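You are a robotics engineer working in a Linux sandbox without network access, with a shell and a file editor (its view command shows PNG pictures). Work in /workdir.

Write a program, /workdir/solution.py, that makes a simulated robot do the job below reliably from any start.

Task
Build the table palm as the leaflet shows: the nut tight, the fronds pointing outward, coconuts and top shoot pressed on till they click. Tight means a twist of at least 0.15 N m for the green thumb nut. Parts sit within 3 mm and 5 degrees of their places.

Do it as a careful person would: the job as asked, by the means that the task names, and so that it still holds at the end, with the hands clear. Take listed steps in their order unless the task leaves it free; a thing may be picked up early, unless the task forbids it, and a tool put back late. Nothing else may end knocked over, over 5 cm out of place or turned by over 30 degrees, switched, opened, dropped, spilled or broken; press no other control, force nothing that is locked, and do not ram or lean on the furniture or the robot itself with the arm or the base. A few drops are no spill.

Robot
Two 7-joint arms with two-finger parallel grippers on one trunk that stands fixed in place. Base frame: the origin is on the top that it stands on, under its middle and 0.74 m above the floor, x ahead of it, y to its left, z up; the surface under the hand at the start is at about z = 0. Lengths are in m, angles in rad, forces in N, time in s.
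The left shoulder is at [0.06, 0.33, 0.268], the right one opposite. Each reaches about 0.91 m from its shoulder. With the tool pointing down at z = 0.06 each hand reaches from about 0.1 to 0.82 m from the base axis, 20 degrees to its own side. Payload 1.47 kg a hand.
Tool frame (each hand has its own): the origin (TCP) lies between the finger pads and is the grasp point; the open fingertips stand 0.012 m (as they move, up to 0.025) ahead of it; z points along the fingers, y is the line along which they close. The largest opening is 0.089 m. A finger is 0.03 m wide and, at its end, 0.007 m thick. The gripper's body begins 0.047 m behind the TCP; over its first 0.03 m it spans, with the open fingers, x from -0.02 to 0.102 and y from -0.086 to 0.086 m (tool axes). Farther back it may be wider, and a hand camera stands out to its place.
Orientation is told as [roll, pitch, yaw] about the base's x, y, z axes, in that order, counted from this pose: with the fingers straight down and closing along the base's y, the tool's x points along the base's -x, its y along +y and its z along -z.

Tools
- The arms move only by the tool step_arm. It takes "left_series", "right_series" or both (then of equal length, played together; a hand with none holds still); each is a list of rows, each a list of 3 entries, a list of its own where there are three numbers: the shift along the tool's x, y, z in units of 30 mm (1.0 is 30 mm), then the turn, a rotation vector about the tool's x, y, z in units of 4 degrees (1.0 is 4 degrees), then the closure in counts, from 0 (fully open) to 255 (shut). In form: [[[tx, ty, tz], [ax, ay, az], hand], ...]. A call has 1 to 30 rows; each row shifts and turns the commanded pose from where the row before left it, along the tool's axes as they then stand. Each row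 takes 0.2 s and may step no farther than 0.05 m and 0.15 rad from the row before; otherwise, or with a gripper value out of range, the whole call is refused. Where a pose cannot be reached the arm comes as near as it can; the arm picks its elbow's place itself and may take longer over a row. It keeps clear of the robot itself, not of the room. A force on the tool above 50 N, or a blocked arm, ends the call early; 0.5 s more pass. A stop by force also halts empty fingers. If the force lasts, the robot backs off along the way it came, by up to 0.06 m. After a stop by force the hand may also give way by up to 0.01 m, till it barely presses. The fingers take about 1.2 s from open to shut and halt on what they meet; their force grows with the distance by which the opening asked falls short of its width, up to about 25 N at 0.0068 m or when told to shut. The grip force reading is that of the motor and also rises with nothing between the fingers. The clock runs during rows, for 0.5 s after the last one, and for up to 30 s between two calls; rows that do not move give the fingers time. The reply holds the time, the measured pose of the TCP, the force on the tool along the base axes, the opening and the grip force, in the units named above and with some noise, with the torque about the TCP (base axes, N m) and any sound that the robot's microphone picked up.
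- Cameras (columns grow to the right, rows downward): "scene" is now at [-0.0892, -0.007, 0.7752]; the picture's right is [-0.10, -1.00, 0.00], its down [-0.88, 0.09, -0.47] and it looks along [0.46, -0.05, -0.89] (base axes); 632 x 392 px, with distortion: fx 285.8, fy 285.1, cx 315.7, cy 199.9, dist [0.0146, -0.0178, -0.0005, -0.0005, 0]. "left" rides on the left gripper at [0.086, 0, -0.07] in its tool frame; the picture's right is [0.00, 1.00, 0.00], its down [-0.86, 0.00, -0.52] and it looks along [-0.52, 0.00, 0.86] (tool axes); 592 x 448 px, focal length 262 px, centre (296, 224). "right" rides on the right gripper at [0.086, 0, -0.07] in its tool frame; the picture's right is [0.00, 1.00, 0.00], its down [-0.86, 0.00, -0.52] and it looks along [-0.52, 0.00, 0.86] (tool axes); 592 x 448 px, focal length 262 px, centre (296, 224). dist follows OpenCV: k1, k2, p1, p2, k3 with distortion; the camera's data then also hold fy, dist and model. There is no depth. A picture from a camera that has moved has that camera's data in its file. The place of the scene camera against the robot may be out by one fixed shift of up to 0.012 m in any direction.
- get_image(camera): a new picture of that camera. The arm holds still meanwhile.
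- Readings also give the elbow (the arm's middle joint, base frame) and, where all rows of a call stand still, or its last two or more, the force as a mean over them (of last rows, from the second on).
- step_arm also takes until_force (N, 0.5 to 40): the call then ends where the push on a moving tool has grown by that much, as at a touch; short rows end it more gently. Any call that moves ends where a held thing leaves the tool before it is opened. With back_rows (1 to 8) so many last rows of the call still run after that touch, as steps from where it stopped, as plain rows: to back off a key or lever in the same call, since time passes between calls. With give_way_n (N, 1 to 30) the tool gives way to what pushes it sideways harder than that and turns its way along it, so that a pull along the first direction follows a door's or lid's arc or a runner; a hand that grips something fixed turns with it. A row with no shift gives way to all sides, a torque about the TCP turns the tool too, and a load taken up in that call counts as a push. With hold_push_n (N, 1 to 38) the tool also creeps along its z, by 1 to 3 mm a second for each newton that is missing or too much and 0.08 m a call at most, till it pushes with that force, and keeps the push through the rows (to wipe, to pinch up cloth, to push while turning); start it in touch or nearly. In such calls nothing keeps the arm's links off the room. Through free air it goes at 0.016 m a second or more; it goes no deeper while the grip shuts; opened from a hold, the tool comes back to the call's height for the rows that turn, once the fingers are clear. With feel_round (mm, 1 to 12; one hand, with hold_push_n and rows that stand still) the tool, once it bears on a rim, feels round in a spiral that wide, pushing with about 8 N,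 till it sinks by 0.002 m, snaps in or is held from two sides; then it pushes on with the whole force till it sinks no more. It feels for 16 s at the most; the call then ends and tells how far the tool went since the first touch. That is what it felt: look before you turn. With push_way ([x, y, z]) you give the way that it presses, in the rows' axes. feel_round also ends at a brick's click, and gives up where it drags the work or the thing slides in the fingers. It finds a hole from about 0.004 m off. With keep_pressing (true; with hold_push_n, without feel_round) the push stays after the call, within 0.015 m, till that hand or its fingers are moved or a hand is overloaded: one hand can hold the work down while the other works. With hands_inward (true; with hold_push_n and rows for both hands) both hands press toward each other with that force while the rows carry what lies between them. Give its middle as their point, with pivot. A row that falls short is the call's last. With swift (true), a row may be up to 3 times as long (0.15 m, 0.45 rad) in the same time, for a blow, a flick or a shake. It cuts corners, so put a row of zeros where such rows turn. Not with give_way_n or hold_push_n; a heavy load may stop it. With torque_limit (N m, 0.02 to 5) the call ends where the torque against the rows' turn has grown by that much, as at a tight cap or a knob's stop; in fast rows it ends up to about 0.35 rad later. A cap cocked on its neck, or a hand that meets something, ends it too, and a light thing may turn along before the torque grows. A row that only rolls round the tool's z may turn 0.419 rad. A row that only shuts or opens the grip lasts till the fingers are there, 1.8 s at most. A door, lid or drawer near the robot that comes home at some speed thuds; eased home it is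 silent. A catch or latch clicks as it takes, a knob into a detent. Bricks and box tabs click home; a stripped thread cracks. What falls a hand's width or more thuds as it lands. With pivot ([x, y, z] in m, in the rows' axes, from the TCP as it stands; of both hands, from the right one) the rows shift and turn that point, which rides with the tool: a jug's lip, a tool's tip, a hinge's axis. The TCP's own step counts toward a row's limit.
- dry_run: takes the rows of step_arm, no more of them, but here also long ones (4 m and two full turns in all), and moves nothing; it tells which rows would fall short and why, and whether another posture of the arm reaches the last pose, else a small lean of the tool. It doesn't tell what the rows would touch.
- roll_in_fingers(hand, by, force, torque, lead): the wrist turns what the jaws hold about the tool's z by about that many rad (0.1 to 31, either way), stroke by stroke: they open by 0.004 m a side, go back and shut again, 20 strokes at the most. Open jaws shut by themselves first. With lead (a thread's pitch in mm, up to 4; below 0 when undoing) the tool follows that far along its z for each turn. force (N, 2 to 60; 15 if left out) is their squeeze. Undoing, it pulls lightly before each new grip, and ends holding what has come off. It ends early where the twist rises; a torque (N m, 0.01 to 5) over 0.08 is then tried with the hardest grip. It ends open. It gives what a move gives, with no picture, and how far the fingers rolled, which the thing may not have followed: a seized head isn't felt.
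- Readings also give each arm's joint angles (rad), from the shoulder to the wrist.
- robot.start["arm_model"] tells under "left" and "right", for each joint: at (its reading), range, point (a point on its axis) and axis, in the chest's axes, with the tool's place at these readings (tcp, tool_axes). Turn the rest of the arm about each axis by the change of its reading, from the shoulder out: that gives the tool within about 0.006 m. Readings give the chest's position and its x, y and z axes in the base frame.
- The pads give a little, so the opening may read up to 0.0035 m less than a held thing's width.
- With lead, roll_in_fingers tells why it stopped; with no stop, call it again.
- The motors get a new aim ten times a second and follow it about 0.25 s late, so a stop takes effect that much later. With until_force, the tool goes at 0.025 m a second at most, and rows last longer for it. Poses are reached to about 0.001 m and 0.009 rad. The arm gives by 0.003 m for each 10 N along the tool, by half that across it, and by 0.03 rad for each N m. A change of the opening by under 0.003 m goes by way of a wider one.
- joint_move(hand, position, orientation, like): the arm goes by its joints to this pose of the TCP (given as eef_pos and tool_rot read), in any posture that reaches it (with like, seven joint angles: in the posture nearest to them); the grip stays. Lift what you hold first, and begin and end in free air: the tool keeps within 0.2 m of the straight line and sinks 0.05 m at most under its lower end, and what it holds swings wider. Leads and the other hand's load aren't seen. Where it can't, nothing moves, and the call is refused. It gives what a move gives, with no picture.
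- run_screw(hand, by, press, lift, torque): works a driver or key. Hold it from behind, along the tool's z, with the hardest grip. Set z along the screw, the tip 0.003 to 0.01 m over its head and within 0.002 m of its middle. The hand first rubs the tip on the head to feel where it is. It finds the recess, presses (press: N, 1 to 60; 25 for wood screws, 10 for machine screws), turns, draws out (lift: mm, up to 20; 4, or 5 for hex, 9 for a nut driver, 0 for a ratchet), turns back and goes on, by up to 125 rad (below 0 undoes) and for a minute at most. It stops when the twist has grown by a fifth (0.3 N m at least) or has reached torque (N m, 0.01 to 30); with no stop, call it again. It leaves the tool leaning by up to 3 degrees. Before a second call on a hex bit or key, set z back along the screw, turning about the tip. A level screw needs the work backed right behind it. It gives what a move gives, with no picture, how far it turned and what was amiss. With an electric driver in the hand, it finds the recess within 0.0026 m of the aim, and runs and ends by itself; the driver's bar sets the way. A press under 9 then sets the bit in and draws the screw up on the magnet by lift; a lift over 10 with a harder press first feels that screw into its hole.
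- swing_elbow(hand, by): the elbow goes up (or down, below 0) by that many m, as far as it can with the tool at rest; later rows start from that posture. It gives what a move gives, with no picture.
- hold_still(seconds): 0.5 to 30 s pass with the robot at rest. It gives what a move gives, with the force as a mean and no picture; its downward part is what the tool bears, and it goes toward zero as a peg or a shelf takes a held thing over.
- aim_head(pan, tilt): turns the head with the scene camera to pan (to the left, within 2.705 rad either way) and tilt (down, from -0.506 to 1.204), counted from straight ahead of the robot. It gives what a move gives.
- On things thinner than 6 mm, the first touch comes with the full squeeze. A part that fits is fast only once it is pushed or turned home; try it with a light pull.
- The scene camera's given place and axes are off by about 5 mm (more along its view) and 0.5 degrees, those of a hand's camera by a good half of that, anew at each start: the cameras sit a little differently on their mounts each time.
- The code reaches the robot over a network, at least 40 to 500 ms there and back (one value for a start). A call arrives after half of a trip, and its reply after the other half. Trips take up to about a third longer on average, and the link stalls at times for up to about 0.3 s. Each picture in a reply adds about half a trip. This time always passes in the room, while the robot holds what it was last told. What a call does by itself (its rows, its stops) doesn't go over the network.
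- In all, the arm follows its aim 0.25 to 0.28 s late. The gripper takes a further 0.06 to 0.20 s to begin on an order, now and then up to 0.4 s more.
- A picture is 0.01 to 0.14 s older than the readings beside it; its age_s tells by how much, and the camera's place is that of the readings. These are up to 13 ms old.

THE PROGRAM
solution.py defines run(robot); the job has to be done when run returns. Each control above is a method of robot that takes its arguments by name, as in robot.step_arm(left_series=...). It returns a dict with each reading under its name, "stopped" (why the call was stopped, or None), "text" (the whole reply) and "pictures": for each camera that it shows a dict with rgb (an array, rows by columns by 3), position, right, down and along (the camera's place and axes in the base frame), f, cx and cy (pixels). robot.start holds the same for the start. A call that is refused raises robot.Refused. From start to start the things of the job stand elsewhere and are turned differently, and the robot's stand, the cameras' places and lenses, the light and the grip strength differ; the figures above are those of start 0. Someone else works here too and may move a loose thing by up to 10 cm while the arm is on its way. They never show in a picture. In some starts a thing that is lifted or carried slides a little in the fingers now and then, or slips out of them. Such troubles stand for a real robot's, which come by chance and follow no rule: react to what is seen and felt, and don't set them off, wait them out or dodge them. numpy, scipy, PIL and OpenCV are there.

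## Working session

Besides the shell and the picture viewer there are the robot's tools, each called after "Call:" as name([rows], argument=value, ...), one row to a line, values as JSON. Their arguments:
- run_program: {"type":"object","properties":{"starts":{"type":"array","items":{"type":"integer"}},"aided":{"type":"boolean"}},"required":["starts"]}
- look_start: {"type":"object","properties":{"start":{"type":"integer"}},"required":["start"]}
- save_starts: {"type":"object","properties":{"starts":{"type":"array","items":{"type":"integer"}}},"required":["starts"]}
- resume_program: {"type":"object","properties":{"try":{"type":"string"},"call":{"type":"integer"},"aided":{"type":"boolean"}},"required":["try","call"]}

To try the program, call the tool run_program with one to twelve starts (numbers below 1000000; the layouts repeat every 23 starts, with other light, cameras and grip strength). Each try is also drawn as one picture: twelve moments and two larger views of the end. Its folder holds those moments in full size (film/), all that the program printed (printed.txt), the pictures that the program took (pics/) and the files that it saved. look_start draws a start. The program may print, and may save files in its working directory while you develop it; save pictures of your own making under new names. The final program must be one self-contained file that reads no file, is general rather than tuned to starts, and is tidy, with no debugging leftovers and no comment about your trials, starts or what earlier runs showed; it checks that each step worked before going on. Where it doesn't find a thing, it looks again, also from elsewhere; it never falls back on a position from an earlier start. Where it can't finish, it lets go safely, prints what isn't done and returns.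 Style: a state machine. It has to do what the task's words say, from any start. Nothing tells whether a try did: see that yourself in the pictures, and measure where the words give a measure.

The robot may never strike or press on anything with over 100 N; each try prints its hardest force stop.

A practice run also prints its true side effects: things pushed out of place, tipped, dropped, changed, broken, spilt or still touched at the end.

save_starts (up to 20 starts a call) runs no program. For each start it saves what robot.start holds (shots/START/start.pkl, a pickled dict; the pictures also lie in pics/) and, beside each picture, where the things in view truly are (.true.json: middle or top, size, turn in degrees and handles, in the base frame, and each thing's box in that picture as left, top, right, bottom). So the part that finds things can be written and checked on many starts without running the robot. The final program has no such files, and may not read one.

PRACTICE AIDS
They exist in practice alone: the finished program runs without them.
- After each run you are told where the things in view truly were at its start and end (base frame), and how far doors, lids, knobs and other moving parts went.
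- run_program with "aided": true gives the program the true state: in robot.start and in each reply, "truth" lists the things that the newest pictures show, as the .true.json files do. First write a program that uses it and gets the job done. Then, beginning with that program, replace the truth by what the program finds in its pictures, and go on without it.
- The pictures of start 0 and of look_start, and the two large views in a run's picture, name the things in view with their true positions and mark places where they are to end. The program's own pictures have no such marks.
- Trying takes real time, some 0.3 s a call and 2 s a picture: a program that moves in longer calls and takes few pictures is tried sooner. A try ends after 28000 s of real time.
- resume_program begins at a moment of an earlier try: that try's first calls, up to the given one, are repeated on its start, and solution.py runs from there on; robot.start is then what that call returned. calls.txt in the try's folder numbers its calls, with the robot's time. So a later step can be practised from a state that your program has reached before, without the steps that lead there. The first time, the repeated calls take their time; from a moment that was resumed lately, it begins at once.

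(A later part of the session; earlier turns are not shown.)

```bash
cd /workdir; cat dev/src/j_plan.py
```

```text
# ---------------------------------------------------------------- ways to hold a part

@dataclass(eq=False)
class Grip:
    """Where the fingers close on a shape (mm, degrees): about `centre`, along the y axis as turned by `axes`.

    The fingertips go `depth` past the centre but stay above `floor`; `slides` move them along the tool's x.
    It can be turned about the shape's z by `spin_step` (0: by any angle). As they close, the fingers may right the
    part by one of the `rolls`. With it the part may also be set down on the sides `rests`."""
    centre: tuple
    width: float
    floor: float
    tilts: tuple
    slides: tuple = (0,)
    spin_step: float = 0
    depth: float = 6
    mounts: bool = True
    cost: float = 0.0
    axes: np.ndarray = field(default_factory=turn)
    rolls: tuple = (0,)
    rests: list = field(default_factory=list)


def carrying(centre, width, spin_step=0, slides=(0,), **more):
    """A grip from any side that serves to move or turn a part, but not to mount it."""
    return Grip(centre, width, 1.8, tuple(range(-180, 180, 15)), slides, spin_step, mounts=False, **more)


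def makeshift_grips(shape, lying):
    """Grips from above, across its whole width, that serve to move a part `lying` aslant to a better place."""
    grips = []
    for yaw in range(0, 180, 15) if abs(lying[2, 2]) < np.cos(6 * DEG) and shape is not FROND else ():
        axes = frame(axes=lying[:3, :3].T) @ turn(z=yaw * DEG)
        across = (shape.corners - shape.middle) @ axes[:3, 1]
        centre = shape.middle + axes[:3, 1] * (across.min() + across.max()) / 2
        if np.ptp(across) < OPEN - 3 * MM:
            grips.append(Grip(tuple(centre / MM), np.ptp(across) / MM, -np.inf, range(-30, 31, 15), (-7, 0, 7), 180,
                              mounts=False, cost=3, axes=axes, rests=[-lying[2, :3]]))
    return grips


LEANING = tuple(range(-30, 61, 10))
HOPELESS = 40  # a cost from which on a plan is only a last resort
GRIPS = {
    **{ring: [Grip((0, 0, 11.4), width, 1.8, (-27, -31, -35, -37, 54), (-9, 3, 6), 30),
              carrying((0, 0, 11.4), width / np.cos(15 * DEG))]
       for ring, width in zip(RINGS, (50.2, 42.2, 34.8))},
    COLLAR: [Grip((0, 0, 20), 21.6, 11, (0, -12, 12, -24, 24, -34, 45), (-7, 0, 7), depth=8),
             carrying((0, 0, 20), 21.6), carrying((0, 0, 4), 69.6, depth=4)],
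    CROWN: [Grip((0, 0, 21), 28, 15.8, (0, -10, 10, -22, 22, -34, 34), (-9, -4, 0, 4, 9)),
            carrying((0, 0, 7), 84.8, cost=2)],
    NUT: [Grip((0, 0, 13), 25.2, 3, (0,), depth=7), carrying((0, 0, 13), 25.2, 0, (-8, 0, 8), depth=4),
          Grip((0, 0, 16.5), 25.2, 1.8, (-65, -60, 60, 65), (-3, -1, 1, 3), depth=4, mounts=False)],
    COCONUT: [Grip((0, 0, 16), 20.4, 9.5, LEANING, (-7, 0, 7)), carrying((0, 0, 16), 20.4)],
    SHOOT: [Grip((0, 0, 30), 19, 9, LEANING, (-7, 0, 7), 60, 10), carrying((0, 0, 8), 13.6, 0, (-9, 0, 9)),
            carrying((0, 0, 34), 19, 60, (-9, 0, 9))],
    FROND: [Grip((-1, 0, 31), 5.8, 0, (-32, 32), (-10, 10), 180, 3, rolls=(0, -16, 16)),
            Grip((0, 0, 23), 9.2, 14.5, (-10, 0, 10), (0,), 180, 7, cost=HOPELESS),
            carrying((0, 0, 16), 5.8, 180, (-9, 0, 9), depth=5, rolls=(0, -22, 22)),
            carrying((53, 0, 44.2), 8, 180, axes=turn(y=5 * DEG) @ turn(x=-90 * DEG), cost=0.3, rolls=(0, -20, 20)),
            carrying((53, 0, 42), 31.4, 180, cost=1.5),
            carrying((0, 0, 18), 15.8, 180, (-9, -5, 5, 9), axes=turn(z=90 * DEG), cost=1.5)]}
UNSEEN_BULK = {FROND: [np.vstack([grid((x,), (-width, width), heights) for x, width, heights in (
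    (0, 0.1, (28, 31)), (10, 2.9, (31, 33.5)), (18, 5.3, (34, 38)), (34, 10.2, (40, 43)))]) * MM]}


@dataclass(eq=False)
class Hold:
    """A pose of the tool in a part's frame. Holds of one family differ only by the part's symmetry."""
    grip: Grip
    pose: np.ndarray
    cost: float
    family: tuple
    opening: float = 0.0
    misread: np.ndarray = None
    former: tuple = ()
    merit: float = 0.0
    failures: int = 0
    astray: bool = False

    @property
    def width(self):
        return self.grip.width * MM

    @property
    def centre(self):
        return np.multiply(self.grip.centre, MM)

    def agrees_with(self, gap):
        return max(self.width - 7 * MM, 2 * MM) < gap < self.width + 6.5 * MM

    def load(self, shape):
        """Points all over the part, in the tool's frame; if it has gone astray, wherever it may have swung to."""
        centre, points = (carry(inverse(self.pose), points) for points in (self.centre, skin(shape.solids, 0.01)))
        swings = (-70, -35, 0, 35, 70) if self.astray else (0,)
        return np.vstack([centre + carry(turn(y=swing * DEG), points - centre) for swing in swings])


def holds(grip, lying=None, level=0.0):
    """The ways to apply a grip, the fingertips as deep as its floor and the `level` round a part `lying` so allow."""
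    found, width = [], grip.width * MM
    corners = grid((-0.0155, 0.0155), (-width / 2 - 0.007, width / 2 + 0.007), (0,))
    origin = shift(*np.multiply(grip.centre, MM)) @ grip.axes
    aligned = 0 if grip.spin_step or lying is None else heading(lying[2]) / DEG
    for spun, tilt in itertools.product(aligned + np.arange(0, 360, grip.spin_step or 15), grip.tilts):
        centred = origin @ tool_pose((0, 0, 0), spun * DEG, tilt * DEG)
        limits, awkward = [(centred, grip.floor * MM)] if centred[2, 2] < -0.3 else [], 0.0
        if lying is not None:
            world = lying @ centred
            if world[2, 2] > -0.4 or abs(world[2, 1]) > 0.45:
                continue
            limits.append((world, level + 1.8 * MM))
            awkward = 1.2 * (1 + world[2, 2]) + 3 * abs(world[2, 1])
        for slide in grip.slides:
            ends = corners - (slide * MM, 0, 0)
            allowed = [(carry(pose, ends)[:, 2].min() - floor) / -pose[2, 2] for pose, floor in limits]
            depth = min([grip.depth * MM] + allowed)
            if depth > 1.4 * MM:
                cost = grip.cost + 0.25 * (grip.depth - depth / MM) + 0.03 * abs(slide) + awkward
                family = (grip.centre, grip.mounts, tilt, slide, spun if grip.spin_step == 180 else 0)
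                found.append(Hold(grip, centred @ shift(-slide * MM, 0, depth - fingertip(width)), cost, family))
    return found


@lru_cache(maxsize=None)
def shape_points(shape):
    return skin(shape.solids + UNSEEN_BULK.get(shape, []), 2.5 * MM)


def points_of(parts):
    return np.vstack([np.zeros((0, 3))] + [carry(part.pose, shape_points(part.shape)) for part in parts])


def hand_distance(tool, gap, points, way=(0, 0, 0), enough=5 * MM):
    """About how near the hand comes to these points, at this pose and while it moves straight from it by `way`."""
    local = np.float32(tool[:3, :3].T) @ np.float32(points - tool[:3, 3]).T
    nearest = enough
    for solid in hand_solids(round(gap, 4)):
        swept = np.vstack([solid, solid + way @ tool[:3, :3]])
        near = local
        for axis, low, high in zip(range(3), swept.min(0) - enough, swept.max(0) + enough):
            near = near[:, (near[axis] > low) & (near[axis] < high)]
        if near.size:
            faces = ConvexHull(swept).equations
            nearest = min(nearest, (faces[:, :3] @ near + faces[:, 3:]).max(0).min())
        if nearest < 0:
            break
    return nearest


def fits(shape, hold):
    """Whether the fingers reach the gripped faces without meeting the rest of the part."""
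    return hand_distance(hold.pose, hold.width + 1.2 * MM, shape_points(shape)) > 0


def hands_agree(giving, taking):
    """Whether two hands can hold a part together, and each draw straight back from it."""
    if angle_between(giving.pose[:3, 2], taking.pose[:3, 2]) < 55 * DEG:
        return False
    for moving, resting in ((taking, giving), (giving, taking)):
        points = carry(resting.pose, np.vstack(hand_points(round(resting.width, 3))))
        for gap in (moving.width, min(moving.width + WIDE, OPEN)):
            if hand_distance(moving.pose, gap, points, -STAND_OFF * moving.pose[:3, 2]) < 3.5 * MM:
                return False
    return True


# ---------------------------------------------------------------- planning a part's way to its seat

WIDE, NARROW, STAND_OFF, FAR_OFF = 14 * MM, 7 * MM, 40 * MM, 110 * MM
MOST_CHANGES, ROOMY, THINKING_TIME = 3, 8 * MM, 20


def way_up(tool):
    """The steepest way up on which the pads slide along what lies between them."""
    return unit(UP - tool[2, 1] * tool[:3, 1])


@dataclass(eq=False)
class Step:
    """Take, put down, hand over or mount: by which arm and hold, where the part is then, and what follows."""
    kind: str
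    cost: float
    arm: Arm
    hold: Hold
    pose: np.ndarray
    then: "Step" = None
    way_out: np.ndarray = None
    room: float = ROOMY

    @property
    def tool(self):
        return self.pose @ self.hold.pose

    @property
    def length(self):
        return 1 + (self.then.length if self.then else 0)

    def followed_by(self, step):
        self.then, self.cost = step, self.cost + step.cost
        return self

    def repeats(self, other):
        change = difference(self.tool, other.tool)
        return self.arm is other.arm and norm(change[:3]) < 0.03 and norm(change[3:]) < 30 * DEG

    def likeness(self, other):
        return (0.4 * (self.arm is other.arm) + 1.5 * self.repeats(other) + 0.4 * (self.hold.grip is other.hold.grip)
                + 0.8 * (self.hold.family == other.hold.family))


def cheapest(steps):
    return min(filter(None, steps), key=lambda step: step.cost, default=None)


def simplest(plans):
    """The first of the plans that is not hopeless; if all are, the best of them."""
    best = None
    for plan in plans:
        best = cheapest([best, plan])
        if best and best.cost < HOPELESS:
            break
    return best


class Planner:
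    """Finds the steps that bring a part to one of these seats or, with no seats, to a free place on the table."""

    def __init__(self, table, part, seats=()):
        self.table, self.part, self.shape, self.seats = table, part, part.shape, np.array(seats)
        self.others = [other for other in table.parts
                       if other is not part and (len(seats) or other.state != "stranger")]
        self.built = [other for other in self.others if other.state == "built"]
        self.ground = Relief(table.clutter, table.feet)
        self.loose, self.all = table.relief(part, *self.built), table.relief(part)
        self.known, self.deadline = {}, time.process_time() + THINKING_TIME

    def first_step(self):
        return simplest(self.take(self.part.pose, changes) for changes in range(MOST_CHANGES + 1))

    def next_step(self, arm, hold):
        return simplest(self.onward(arm, hold, changes) for changes in range(MOST_CHANGES + 1))

    def ease(self):
        """2 if the part can be taken with room to spare, 1 if only just, 0 if not at all."""
        ease = 0
        for step in self.takes(self.part.pose):
            ease = 1 + (step.room > ROOMY / 2)
            if ease == 2:
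                break
        return ease

    def remembered(self, key, work, *arguments):
            self.known[key] = work(*arguments)

    def burdened(self, step):
        """The step, made dearer by its likeness to those that have failed, and hopeless if it has failed twice."""
        failures = [failed for failed in self.part.failures if failed.kind == step.kind]
        step.cost += sum(map(step.likeness, failures)) + HOPELESS * (sum(map(step.repeats, failures)) // 2)
        return step

    def surroundings(self, pose):
        points = np.vstack([points_of(self.others), skin([TRUNK_PLATE], 0.005)])
        return points[norm(points[:, :2] - pose[:2, 3]) < 0.3]

    def clear_way(self, step, lying):
        """Finds the opening and the way by which the hand gets to the part `lying` so, and out with it."""
        tool, hold, own = step.tool, step.hold, carry(lying, shape_points(self.shape))
        near = self.remembered(lying.tobytes(), self.surroundings, lying)
        gaps = [min(hold.width + play, OPEN) for play in (WIDE, NARROW)]
        ways = STAND_OFF * way_up(tool), -0.05 * tool[:3, 2], -FAR_OFF * tool[:3, 2], FAR_OFF * way_up(tool)
        for (narrow, gap), (number, way) in itertools.product(enumerate(gaps), enumerate(ways)):
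            passed = np.array([shift(*share * way) @ tool for share in np.linspace(0, 1, 5)])
            if (self.ground.hand_clearance(passed, gap).min() > 0
                    and (own[:, 2].min() > 0.04 or self.all.clearance(own + way, 0) > 0)
                    and self.all.hand_clearance(passed[-1:], gap)[0] > 0
                    and hand_distance(tool, gap, own, way) > 1 * MM and hand_distance(tool, gap, near, way) > 1.2 * MM
                    and np.isfinite(self.table.judge(step.arm, passed[-1:], gap, self.all)[0])):
                hold.opening, step.way_out = gap, way
                step.room = hand_distance(tool, gap, near[near[:, 2] > 0.12], way, ROOMY)
                step.cost += 0.8 * narrow + 0.5 * number + 0.1 * ((ROOMY - step.room) / MM) ** 2
                return True
        return False

    def takes(self, lying, mounting_only=False):
        """Yields the ways to take the part `lying` so: the best of each family and arm, best first."""
        options, plugged = [], lying[2, 2] > np.cos(6 * DEG)
        level = lying[2, 3] + PLUGGED[FROND] if plugged and self.shape is FROND else 0.0
        for grip in GRIPS[self.shape] + ([] if len(self.seats) else makeshift_grips(self.shape, lying)):
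            for roll in grip.rolls if grip.mounts or not mounting_only else ():
                centre = shift(*np.multiply(grip.centre, MM))
                pose = lying @ centre @ turn(x=roll * DEG) @ inverse(centre)
                if roll and (plugged or carry(pose, self.shape.corners)[:, 2].min() < -5 * MM):
                    continue
                applied = [hold for hold in holds(grip, pose, level) if fits(self.shape, hold)]
                for arm in self.table.arms if applied else ():
                    tools = pose @ np.array([hold.pose for hold in applied])
                    costs = self.table.judge(arm, tools, applied[0].width + NARROW, self.ground)
                    costs += (0.3 if grip.mounts else 0.1) * abs(roll) + 3 * (arm.postures(shift(z=0.2) @ tools)[1] < 0)
                    options += [self.burdened(Step("take", cost + hold.cost, arm, copy.copy(hold), pose))
                                for cost, hold in zip(costs, applied) if np.isfinite(cost)]
        served = set()
        for step in sorted(options, key=lambda option: option.cost):
            if (step.arm, step.hold.family) not in served and self.clear_way(step, lying):
                served.add((step.arm, step.hold.family))
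                yield step

    def take(self, pose, changes):
        """The best take from which the part gets there with so many changes of hold."""
        best, successes = None, 0
        for step in self.takes(pose, len(self.seats) and not changes):
            if changes and time.process_time() > self.deadline:
                break
            if best and (step.cost > best.cost + 1 and step.room == ROOMY or successes > (2 if changes else 12)):
                break
            onward = self.remembered((step.arm, step.hold.family, changes), self.onward, step.arm, step.hold, changes)
            if onward:
                best, successes = cheapest([best, step.followed_by(onward)]), successes + 1
        return best

    def onward(self, arm, hold, changes):
        if DEV_SCR and changes == 2: return self.hand_over(arm, hold, 2)  #D
        if not len(self.seats):
            return self.put_down(arm, hold)
        if not changes:
            return self.mount(arm, hold) if hold.grip.mounts else None
        return cheapest([self.put_down(arm, hold, changes), self.hand_over(arm, hold, changes)])

    def mount(self, arm, hold):
        tools = self.seats @ hold.pose
        above = shift(z=ROD_TOP + 0.03 - min(self.seats[0][2, 3], 0.17))
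        costs = self.table.judge(arm, tools, hold.width + NARROW, self.loose)
        costs = (costs + self.table.judge(arm, above @ tools, hold.width, self.loose)) / 2 + 1.5 * (1 + tools[:, 2, 2])
        if self.shape is FROND:
            leaves = carry(self.seats, FROND.middle)
            costs += sum(3 * np.maximum(1 - norm(leaves[:, :2] - other.middle[:2]) / 0.16, 0)
                         for other in self.others if other.state == "loose")
        points = self.remembered("built", points_of, self.built)
        steps = [self.burdened(Step("mount", cost, arm, hold, seat)) for cost, seat in zip(costs, self.seats)
                 if np.isfinite(cost)]
        best = None
        for step in sorted(steps, key=lambda option: option.cost):
            if best and best.cost <= step.cost:
                break
            room = hand_distance(step.tool, hold.width, points, 0.03 * UP, 6 * MM)
            if room > 0:
                room = min(room, 1 * MM + hand_distance(step.tool, hold.width + NARROW, points, 0.03 * UP))
            if room > (0.5 * MM if hold.misread is None else 0):
                step.cost += 0.12 * (6 - room / MM) ** 2 + 4 * max(2 - room / MM, 0)
                best = cheapest([best, step])
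        return best

    def free_spots(self):
        """Clear places on the table, near the palm but not under its fronds."""
        blocked = (np.maximum(self.all.heights, self.all.columns) > 0) | ~self.table.top
        room = ndimage.distance_transform_edt(~blocked) * CELL - self.shape.radius
        spots = MAP_CORNER + (np.argwhere(room[::5, ::5] > 0.012) * 5 + 0.5) * CELL
        distances = norm(spots - self.built[0].pose[:2, 3])
        costs = np.abs(distances - 0.27) * np.where(distances < 0.27, 8, 2)
        costs += 30 * np.maximum(0.06 - room[cells(spots)], 0)
        costs += sum(15 * np.maximum(0.27 - norm(spots - arm.shoulder[:2]), 0) for arm in self.table.arms)
        chosen = []
        for spot in spots[np.argsort(costs)]:
            if len(chosen) < 6 and all(norm(spot - other) > 0.1 for other in chosen):
                chosen.append(spot)
        return chosen

    def put_down(self, arm, hold, changes=0):
        """Where to put the part down so that it can be taken better; with no `changes`, just anywhere."""
        hand = carry(hold.pose, np.vstack(hand_solids(round(hold.width + NARROW, 4))))
        symmetry = self.shape.period or 15 * DEG
        for rest in self.shape.rests + hold.grip.rests:
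            if DEV_SCR and rest is not DEV_SCR[1]: continue  #D
            downs = [carry(turn(z=angle), unit(np.array(rest, float))) for angle in np.arange(0, 6.28, symmetry)]
            down = max(downs, key=lambda down: down @ hold.pose[:3, 2] - 3 * abs(down @ hold.pose[:3, 1]))
            lie = self.shape.resting(down)
            if (rest is IN_RACK or down @ hold.pose[:3, 2] < 0.4 or abs(down @ hold.pose[:3, 1]) > 0.45
                    or carry(lie, hand)[:, 2].min() < (0.8 if hold.misread is None else -1.5) * MM):
                continue
            for order, spot in enumerate(self.remembered("spots", self.free_spots)):
                poses = np.array([shift(*spot) @ turn(z=yaw * DEG) @ lie for yaw in range(0, 360, 20)])
                costs = self.table.judge(arm, poses @ hold.pose, hold.width + NARROW, self.all) + 0.2 * order
                steps = [self.burdened(Step("put down", cost + 1, arm, hold, pose))
                         for cost, pose in zip(costs, poses) if np.isfinite(cost)]
                for step in sorted(steps, key=lambda option: option.cost)[:3]:
                    if not changes:
                        return step
                    again = self.remembered((step.pose.tobytes(), changes), self.take, step.pose, changes - 1)
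                    if again:
                        return step.followed_by(again)
                if steps and (changes > 1 or order > 2):
                    break
        return None

    def seats_in_reach(self):
        mounting = [hold for hold in self.holds_in_the_air() if hold.grip.mounts]
        return any(self.mount(arm, hold) for hold in mounting for arm in self.table.arms)

    def hand_over(self, arm, hold, changes):
        if self.shape is COCONUT:
            return None
        other, steps = self.table.other(arm), []
        for taking in self.remembered("in the air", self.holds_in_the_air):
            if len(steps) < 3 and (taking.grip.mounts or changes > 1) and hands_agree(hold, taking):
                onward = self.remembered((other, taking.family, changes - 1), self.onward, other, taking, changes - 1)
                meeting = onward and self.meeting(arm, hold, taking)
                if meeting:
                    steps.append(self.burdened(meeting.followed_by(onward)))
        return cheapest(steps)

    def holds_in_the_air(self):
        found = []
        for hold in sorted((hold for grip in GRIPS[self.shape] for hold in holds(grip)), key=lambda hold: hold.cost):
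            hold.opening = min(hold.width + WIDE, OPEN)
            if fits(self.shape, hold) and hand_distance(hold.pose, hold.opening, shape_points(self.shape),
                                                        -STAND_OFF * hold.pose[:3, 2]) > 1.5 * MM:
                found.append(hold)
        return found

    def meeting(self, arm, giving, taking):
        """Where in the air one arm best holds the part for the other."""
        other, one, two = self.table.other(arm), giving.pose[:3, 2], taking.pose[:3, 2]
        across = unit(one - two)
        between = unit(one + two) if norm(one + two) > 0.1 else unit(np.cross(across, giving.pose[:3, 1] + 0.01))
        level = frame(axes=Rotation.align_vectors([(0, -arm.outward, 0), (0, 0, -1)], [across, between])[0].as_matrix())
        poses = np.array([shift(*place) @ turn(z=yaw * DEG) @ turn(x=lean * DEG) @ turn(y=swing * DEG) @ level
                          @ shift(*-self.shape.middle)
                          for place in grid((0.3, 0.4, 0.5), (0,), (0.25, 0.36))
                          for yaw in (-30, 0, 30) for lean in (-20, 0, 20) for swing in range(-90, 91, 30)])
        costs = np.zeros(len(poses))
        for back, (hand, hold) in itertools.product((0, FAR_OFF), ((arm, giving), (other, taking))):
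            left = np.isfinite(costs)
            if not left.any():
                return None
            tools = poses[left] @ hold.pose @ shift(z=-back)
            costs[left] += self.table.judge(hand, tools, OPEN, self.all) / 2 + 1.5 * np.maximum(tools[:, 2, 2] + 0.4, 0)
            costs[left] += np.where(self.all.hand_clearance(tools, OPEN) < 0.04, np.inf, 0)
        best = costs.argmin()
        if np.isinf(costs[best]):
            return None
        step = Step("hand over", costs[best] + 2 + taking.cost, other, copy.copy(taking), poses[best])
        step.way_out = -STAND_OFF * step.tool[:3, 2]
        return step
```

```bash
cd /workdir; cat dev/src/m_job.py | head -330
```

```text
# ---------------------------------------------------------------- the job

PATIENCE = 24
HOVER = 30 * MM
PECKS = sorted(((2.0 * MM * (x + y % 2 / 2), 1.5 * MM * y) for x in range(-2, 3) for y in range(-2, 3)),
               key=lambda peck: np.hypot(peck[0], 1.3 * peck[1]))[:19]
RACK_WEIGHT = 0.5


def wobbling(tool, pivot, sway):
    """Poses in which a tool rises by a tab's length while it rocks about a pivot."""
    return [shift(z=0.5 * MM * row) @ pivot @ turn(sway * np.sin(row * 36 * DEG), sway * np.sin(row * 72 * DEG))
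            @ inverse(pivot) @ tool for row in range(1, 31)]


class Job:
    """The state machine: each state is a method that gives the next one."""

    def __init__(self, robot):
        self.robot = robot
        self.arms = [Arm(robot, side) for side in ("left", "right")]
        self.table = Table(self.arms)
        self.leads, self.clues, self.surveys = [], [], 0
        self.part, self.seats, self.views, self.step = None, [], [], None
        self.arm = self.hold = None
        self.most_built = self.fruitless = 0
        self.tight = self.inspected = False
        self.palm, self.troubles = "unsure", []

    def run(self):
        state = self.wake
        state = dev_restore(self) or state  #D
        while state:
            try:
                dev_state(self, state)  #D
                state = state()
            except Exception as trouble:
                dev_trouble(self, trouble)  #D
                self.troubles.append(f"{state.__name__}: {trouble}")
                self.fruitless += 1
                state = self.recover if self.fruitless < PATIENCE + 6 else None
        self.report()

    def report(self):
        undone = {shape.name: count - len(self.table.those("built", shape)) for shape, count in KIT.items()}
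        undone = [f"{count} {name} not built in" for name, count in undone.items() if count]
        undone += ["nut not tight"] * (not self.tight)
        print(f"Not done: {', '.join(undone)}. Troubles: {self.troubles[-3:]}" if undone else "The palm is built.")

    # ---- getting about

    def use(self, arm):
        """Makes this arm the working one and parks the other."""
        self.table.park(self.table.other(arm))
        self.arm = arm

    def travel(self, arm, goal):
        load = self.hold.load(self.part.shape) if self.hold and arm is self.arm else None
        path = self.table.way_to(arm, goal, self.table.relief(), load)
        if path is None:
            raise Setback("no way there")
        if spoilt(arm.play(path, settle=2)):
            raise Setback("stopped on the way")

    def nearest_arm(self, place):
        return min(self.arms, key=lambda arm: abs(norm(place[:2] - arm.shoulder[:2]) - 0.42) - 0.1 * (arm is self.arm))

    def pictures(self, target, radius, count, arm=None, apart=60 * DEG):
        """Close pictures of a thing from different sides, by the other arm if this one can't take them."""
        arm, views = arm or self.nearest_arm(target), []
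        for hand in (arm, self.table.other(arm)):
            if len(views) < count:
                self.use(hand)
                looks = self.table.views_of(hand, target, radius, 0.11 + 0.6 * radius, apart)
                views += itertools.islice(looks, count - len(views))
        return views

    # ---- finding things

    def wake(self):
        """Raises both hands and learns how their cameras sit."""
        before = {arm: View(self.robot.start["pictures"][arm.side], arm) for arm in self.arms}
        play_together({arm: straight(arm.aim, frame([*arm.aim[:2, 3], SURVEY_HEIGHT], arm.aim[:3, :3]))
                       for arm in self.arms}, 2)
        for arm in self.arms:
            calibrate(arm, [before[arm], arm.look()])
        return self.survey

    def survey(self):
        """Scans the whole table for the parts that are lacking."""
        for arm in self.arms if self.surveys else ():
            self.table.park(arm)
        trios, unmapped = survey(self.arms, SURVEYS[self.surveys % len(SURVEYS)]), not self.table.parts
        self.surveys, self.fruitless = self.surveys + 1, self.fruitless + 2 * (not unmapped)
        self.table.forget_strangers()
        play_together({arm: arm.arc(arm.parking) for arm in self.arms})
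        dev_lock()  #D
        scans = [Scan(trio) for trio in trios]
        if unmapped:
            self.table.map_clutter(scans)
        self.leads += find_parts(scans, self.table.lacking(), self.table.parts, self.table.relief())
        self.follow_leads()
        if unmapped:
            self.table.map_clutter(scans)
        return self.choose

    def follow_leads(self):
        for part in best_of(self.leads, self.table.lacking(), self.table.parts):
            log("found", part.shape.name, round(part.score, 2), (part.middle * 1000).round(), "tilt %.0f" % (angle_between(part.pose[:3, 2], UP) / DEG))  #D
            self.leads.remove(part)
            self.table.admit(part)

    def seek(self):
        """Scans the table round the place where a part was last known to be."""
        place, lacking, scans, finds = self.clues.pop(), self.table.lacking(), [], []
        self.use(self.nearest_arm(place))
        for scan in itertools.islice(self.table.scans_of(self.arm, place), 3):
            scans.append(scan)
            finds = find_parts(scans, lacking, self.table.parts, self.table.relief())
            if sum(part.score > SURE for part in finds) >= sum(lacking.values()):
                break
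        self.leads += finds
        return self.choose

    def miss(self, part, place):
        """A part is not where it should be: either it has moved, or it never was one."""
        if part.confirmed or part.score > SURE:
            self.table.parts.remove(part)
            self.clues.append(place)
        else:
            part.state = "stranger"

    def locate_palm(self):
        """Measures where the palm stands and how its highest disc is turned."""
        top = keystone(self.table)
        target = carry(top.pose, (0, 0, ROD_TOP - 0.04)) if top.shape is BASE else top.middle
        views = self.pictures(target, 0.05, 4 if top.shape is BASE else 3, self.arm, 100 * DEG)
        if not views:
            raise Setback("no view of the palm")
        upright = shift(*top.pose[:2, 3], top.pose[2, 3] * (top.shape is not BASE)) @ turn(z=heading(top.pose[:, 0]))
        pose = disc_sighting(top.shape, upright, views)
        dev_show("palm", views, Part(top.shape, pose)); log("palm %.2f" % merit(top.shape, pose, views), (difference(pose, top.pose) * np.repeat([1000, 1 / DEG], 3)).round(1))  #D
        if merit(top.shape, pose, views) < PRESENT:
            return self.seek_palm
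        move_palm(self.table, pose, 1.5 * MM)
        top.state, self.palm = "built", "measured"
        return self.choose

    def seek_palm(self):
        """Looks from well above for a palm that is not where it stood."""
        top = keystone(self.table)
        self.use(self.nearest_arm(top.middle))
        self.table.rise(self.arm)
        views = list(itertools.islice(self.table.overviews_of(self.arm, np.r_[top.pose[:2, 3], ROD_TOP]), 3))
        if not views:
            raise Setback("no view of the palm")
        score, pose = max((search(top.shape, top.middle + way, views, 0.04, [0], top.pose[2, 3])
                           for way in grid((-0.07, 0, 0.07), (-0.07, 0, 0.07), (0,))), key=first)
        log("sought palm %.2f" % score, None if pose is None else (difference(pose, top.pose) * 1000).round(1))  #D
        self.palm = "unsure"
        if score > LIKELY:
            move_palm(self.table, shift(*(pose - top.pose)[:2, 3]) @ top.pose)
        else:
            self.miss(top, top.middle)
        return self.choose

    # ---- deciding

    def choose(self):
        """Picks the part that is next, or one that has to be moved out of the way first."""
        shape, self.step = shape_due(self.table), None
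        built = len(self.table.those("built"))
        self.fruitless = 0 if built > self.most_built else self.fruitless + 1
        self.most_built = max(built, self.most_built)
        if built > DEV_LIMIT: return self.finish  #D
        if self.fruitless > PATIENCE or (shape is None and self.inspected):
            return self.finish
        if self.palm in ("unsure", "lost") and BASE not in self.table.lacking():
            return self.locate_palm if self.palm == "unsure" else self.seek_palm
        if shape in (SHOOT, None) and not self.inspected:
            return self.inspect
        if self.clues:
            return self.seek
        self.follow_leads()
        loose = self.table.those("loose", shape)
        if not loose:
            return self.survey
        if shape is BASE:
            return self.locate_palm
        if dev_scramble(self, shape, loose): return self.locate  #D
        seats = free_seats(self.table, shape)
        if shape is FROND:
            covered = [covered_by(self.table, shape, seat) for seat in seats]
        else:
            covered = [covered_by(self.table, shape, seats[0]) if shape in (COLLAR, CROWN) else set()] * len(seats)
        options = []
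        for part in loose:
            harmless = [seat for seat, parts in zip(seats, covered) if parts <= {part}]
            step = harmless and Planner(self.table, part, harmless).first_step()
            if step:
                cost = step.cost + 0.5 * (step.arm is not self.arm) - self.urgency(part, step)
                options.append((cost, part, harmless, step))
        if options:
            _, self.part, self.seats, self.step = min(options, key=first)
        else:
            self.part, self.seats = self.stumbling_block(loose, seats, set().union(*covered))
        return self.locate

    def urgency(self, part, step):
        """Parts that lie near the palm or need several holds go first, while there is most room."""
        distance = norm(part.middle[:2] - self.table.those("built", BASE)[0].middle[:2])
        return 6 * max(1 - distance / 0.25, 0) + 5 * (step.length - 2)

    def stumbling_block(self, loose, seats, covered):
        """With no plan for any part that is due: the part to turn to instead, and its seats (none: move it away)."""
        for part in loose:
            if not part.confirmed:
                return part, seats
        neighbours = [other for other in self.table.those("loose") for part in loose
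                      if 0 < norm(other.middle - part.middle) < other.shape.radius + part.shape.radius + 0.05]
        for part in [*covered, *neighbours]:
            if not part.confirmed or Planner(self.table, part).first_step():
                return part, []
        return loose[self.fruitless % len(loose)], seats

    # ---- taking a part

    def locate(self):
        part = self.part
        self.views = self.pictures(part.middle, part.shape.radius, 2, self.step and self.step.arm)
        score, pose = sighted_near(part, self.views) if self.views else (0, None)
        log("locate %.2f survey %.2f" % (score, part.score))  #D
        dev_show("locate %.2f" % score, self.views, Part(part.shape, part.pose if pose is None else pose))  #D
        if score < LIKELY or not self.credible(Part(part.shape, pose, score=score)):
            self.miss(part, part.middle)
            return self.choose
        part.pose, part.score, part.confirmed = settled(part.shape, pose, self.views), score, True
        return self.plan

    def credible(self, fit):
        """Whether a fit is the part that is looked for, rather than its twin on the palm or some other thing."""
        if any(norm(fit.middle - twin.middle) < fit.shape.radius for twin in self.table.those("built", fit.shape)):
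            return fit.score > SURE
        if self.part.confirmed or self.part.score > SURE or fit.score > 0.45:
            return True
        return fit.score > 0.3 and closed(fit.shape, fit.pose, self.views)

    def plan(self):
        """Finds a way to the seat or, if there is none, to a better place."""
        planner = Planner(self.table, self.part, self.seats)
        self.step = planner.first_step()
        if self.step is None and len(self.seats):
            self.palm = self.palm if planner.seats_in_reach() else "unsure"
            self.seats, self.step = [], Planner(self.table, self.part).first_step()
        if self.step is None:
            raise Setback(f"no way to take the {self.part.shape.name}")
        return self.take

    def take(self):
        part, step, arm = self.part, self.step, self.step.arm
        dev_step(self)  #D
        righting = inverse(part.pose) @ step.pose
        self.use(arm)
        arm.set_gap(step.hold.opening)
        self.travel(arm, shift(*step.way_out) @ step.tool)
        if norm(step.way_out) > 1.3 * STAND_OFF:
            arm.glide(shift(*STAND_OFF * unit(step.way_out)) @ step.tool, 0.01, settle=2, until_force=5)
        view = arm.look()
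        log("hover %.2f" % merit(part.shape, part.pose, [view])); before = part.pose  #D
        if merit(part.shape, part.pose, [view]) < max(PRESENT, 0 if part.failures else 0.48 * part.score):
            dev_show("gone", [view], part)  #D
            arm.glide(shift(*step.way_out) @ step.tool)
            raise Setback(f"the {part.shape.name} is not as it was seen")
        part.pose = settled(part.shape, part.pose, self.views + [view, view])
        dev_show("hover", [view], part); log("  refit", (difference(part.pose, before) * np.repeat([1000, 1 / DEG], 3)).round(1))  #D
        step.pose = part.pose @ righting
        self.grasp(step)
        part.state, self.hold = "held", step.hold
        watch_hold(part.shape, self.hold, arm.look())
        return self.lift

    def lift(self):
        """Draws the part up. If its rack comes along, sets that back and works the part out with a wobble."""
        arm, step, gripped = self.arm, self.step, self.arm.aim
        for sway in (0, 2.5 * DEG, 4 * DEG):
            path = wobbling(gripped, step.pose @ shift(z=6 * MM), sway) if sway else [gripped]
            reply = arm.play(path + straight(path[-1], shift(*step.way_out) @ gripped, 0.01))
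            if spoilt(reply) or not self.hold.agrees_with(arm.gap):
                raise Setback("the part did not come up")
            if self.part.shape not in PLUGGED or arm.load() < RACK_WEIGHT:
                self.look_at_hold()
                return self.proceed
            arm.glide(gripped, 4 * MM, until_force=4)
        self.let_go("loose", step.pose)
        raise Setback("the part sticks in its rack")

    def grasp(self, step):
        """Closes in on the part and grips it; draws back if that fails."""
        arm, hold = step.arm, step.hold
        if arm.close_in(step.tool) or norm((arm.pose - step.tool)[:3, 3]) < 2 * MM:
            arm.set_gap(SHUT)
            arm.play([arm.aim], settle=0)
            log("gap %.1f of %.1f" % (arm.gap * 1000, hold.width * 1000), (difference(arm.pose, step.tool) * 1000).round(1))  #D
            if hold.agrees_with(arm.gap):
                offset = carry(inverse(arm.pose) @ step.pose, hold.centre) - carry(inverse(hold.pose), hold.centre)
                hold.pose = hold.pose @ shift(*-offset * (1, 0, 1))
                return
            dev_show("bad grip", [arm.look()], Part(self.part.shape, step.pose))  #D
            arm.set_gap(hold.opening)
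        arm.glide(shift(*step.way_out) @ step.tool, 0.01)
        raise Setback("the grip failed")

    def proceed(self):
        """Decides where the held part goes next."""
        done, self.step = self.step, None
        if self.fruitless > PATIENCE + 2:
            return self.lower
        self.use(self.arm)
        sound = self.hold.failures < 2 + bool(self.hold.former) and not self.hold.astray
        if sound and self.fruitless <= PATIENCE and self.palm != "lost":
            self.step = Planner(self.table, self.part, self.seats).next_step(self.arm, self.hold)
        if self.step is None:
            self.part.failures += [done] if done else []
            self.step = Planner(self.table, self.part).put_down(self.arm, self.hold)
        if self.step is None:
            return self.lower
        dev_step(self)  #D
        return {"mount": self.bring, "put down": self.put_down, "hand over": self.hand_over}[self.step.kind]
```

```bash
cd /workdir; cut -c1-170 runs/032_start231/calls.txt | tail -120; cat dev/fin.py; cat dev/mk.sh
```

```text
83 129.1 s get_image
84 131.7 s step_arm
85 132.9 s step_arm
86 134.8 s step_arm
87 135.6 s step_arm
88 135.6 s get_image
89 137.4 s step_arm
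90 137.5 s get_image
91 137.8 s dry_run
92 143.9 s step_arm
93 144.0 s get_image
94 146.1 s step_arm
95 147.2 s step_arm
96 150.4 s step_arm
97 157.0 s step_arm
98 159.4 s step_arm
99 160.6 s step_arm
100 161.8 s step_arm
101 163.3 s step_arm
102 163.4 s get_image
103 163.9 s dry_run
104 170.4 s step_arm
105 177.0 s step_arm
106 177.1 s get_image
107 177.2 s dry_run
108 178.9 s step_arm
109 179.0 s get_image
110 185.3 s dry_run
111 187.1 s step_arm
112 187.2 s get_image
113 187.3 s dry_run
114 189.1 s step_arm
115 189.1 s get_image
116 195.4 s dry_run
117 197.2 s step_arm
118 197.3 s get_image
119 197.4 s dry_run
120 200.8 s step_arm
121 200.8 s get_image
122 207.2 s dry_run
123 210.8 s step_arm
124 214.1 s joint_move
125 214.1 s dry_run
126 218.3 s step_arm
127 218.4 s get_image
128 218.5 s dry_run
129 220.2 s step_arm
130 220.3 s get_image
131 226.8 s dry_run
132 228.6 s step_arm
133 228.6 s get_image
134 228.7 s dry_run
135 230.5 s step_arm
136 230.6 s get_image
137 237.6 s dry_run
138 239.4 s step_arm
139 239.4 s get_image
140 239.6 s dry_run
141 242.9 s step_arm
142 243.0 s get_image
143 249.2 s dry_run
144 252.9 s step_arm
145 256.1 s joint_move
146 256.2 s dry_run
147 260.3 s step_arm
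148 260.4 s get_image
149 260.5 s dry_run
150 262.3 s step_arm
151 262.3 s get_image
152 268.8 s dry_run
153 270.6 s step_arm
154 270.7 s get_image
155 270.8 s dry_run
156 272.5 s step_arm
157 272.6 s get_image
158 279.1 s dry_run
159 280.9 s step_arm
160 281.0 s get_image
161 281.1 s dry_run
162 284.4 s step_arm
163 284.5 s get_image
164 291.0 s dry_run
165 294.6 s step_arm
166 297.7 s joint_move
167 297.8 s dry_run
168 302.0 s step_arm
169 302.0 s get_image
170 302.2 s dry_run
171 305.3 s step_arm
172 305.4 s get_image
173 312.4 s dry_run
174 315.8 s step_arm
175 318.9 s joint_move
176 319.0 s dry_run
177 323.1 s step_arm
178 323.2 s get_image
179 323.3 s dry_run
180 326.5 s step_arm
181 326.5 s get_image
182 333.1 s dry_run
183 336.5 s step_arm
184 339.8 s joint_move
185 339.9 s dry_run
186 344.1 s step_arm
187 344.1 s get_image
188 344.3 s dry_run
189 347.4 s step_arm
190 347.5 s get_image
191 354.1 s dry_run
192 357.4 s step_arm
193 360.6 s joint_move
194 360.6 s dry_run
195 364.8 s step_arm
196 364.9 s get_image
197 365.0 s dry_run
198 368.1 s step_arm
199 368.2 s get_image
200 374.3 s dry_run
201 377.7 s step_arm
202 380.9 s joint_move
import sys,ast,builtins,re,importlib.util,time,resource
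src=open('/workdir/solution.py').read(); tree=ast.parse(src)
names={n.id for n in ast.walk(tree) if isinstance(n,ast.Name) and isinstance(n.ctx,ast.Load)}|{n.attr for n in ast.walk(tree) if isinstance(n,ast.Attribute)}
defs={n.name for n in ast.walk(tree) if isinstance(n,(ast.FunctionDef,ast.ClassDef))}
stores={n.id for n in ast.walk(tree) if isinstance(n,ast.Name) and isinstance(n.ctx,ast.Store)}
args={n.arg for n in ast.walk(tree) if isinstance(n,ast.arg)}; imps={(a.asname or a.name) for n in ast.walk(tree) if isinstance(n,(ast.Import,ast.ImportFrom)) for a in n.names}
loads={n.id for n in ast.walk(tree) if isinstance(n,ast.Name) and isinstance(n.ctx,ast.Load)}
print('unused',(defs|stores|imps)-names); print('undefined',loads-defs-stores-args-imps-set(dir(builtins)))
print('leftovers',re.findall(r'.*(?:dev_|DEV_|log\(|open\(|#D).*',src), len(src.split('\n')))
if len(sys.argv)>1:
    import lib
    sys.path.insert(0,'/workdir'); import solution as S
    rb=lib.Replay('/workdir/runs/'+sys.argv[1]); J=S.Job(rb); t=time.time()
    try: J.run()
    except lib.EndOfRecord as e: print('end',e)
    print(rb.n,len(rb._c),J.troubles,len(J.table.those('built')),'%.0fs'%(time.time()-t))
#!/bin/bash
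# mk.sh: lib.py only; mk.sh dev [extra.py]: solution.py with the development aids; mk.sh final: the clean solution.py
cd /workdir/dev
cat src/*.py rec.py > lib.py
if [ "$1" = dev ]; then cat lib.py ${@:2} > ../solution.py; python3 -m py_compile ../solution.py; fi
if [ "$1" = final ]; then cat src/*.py | grep -v '#D$' > ../solution.py; python3 -m py_compile ../solution.py; fi
```

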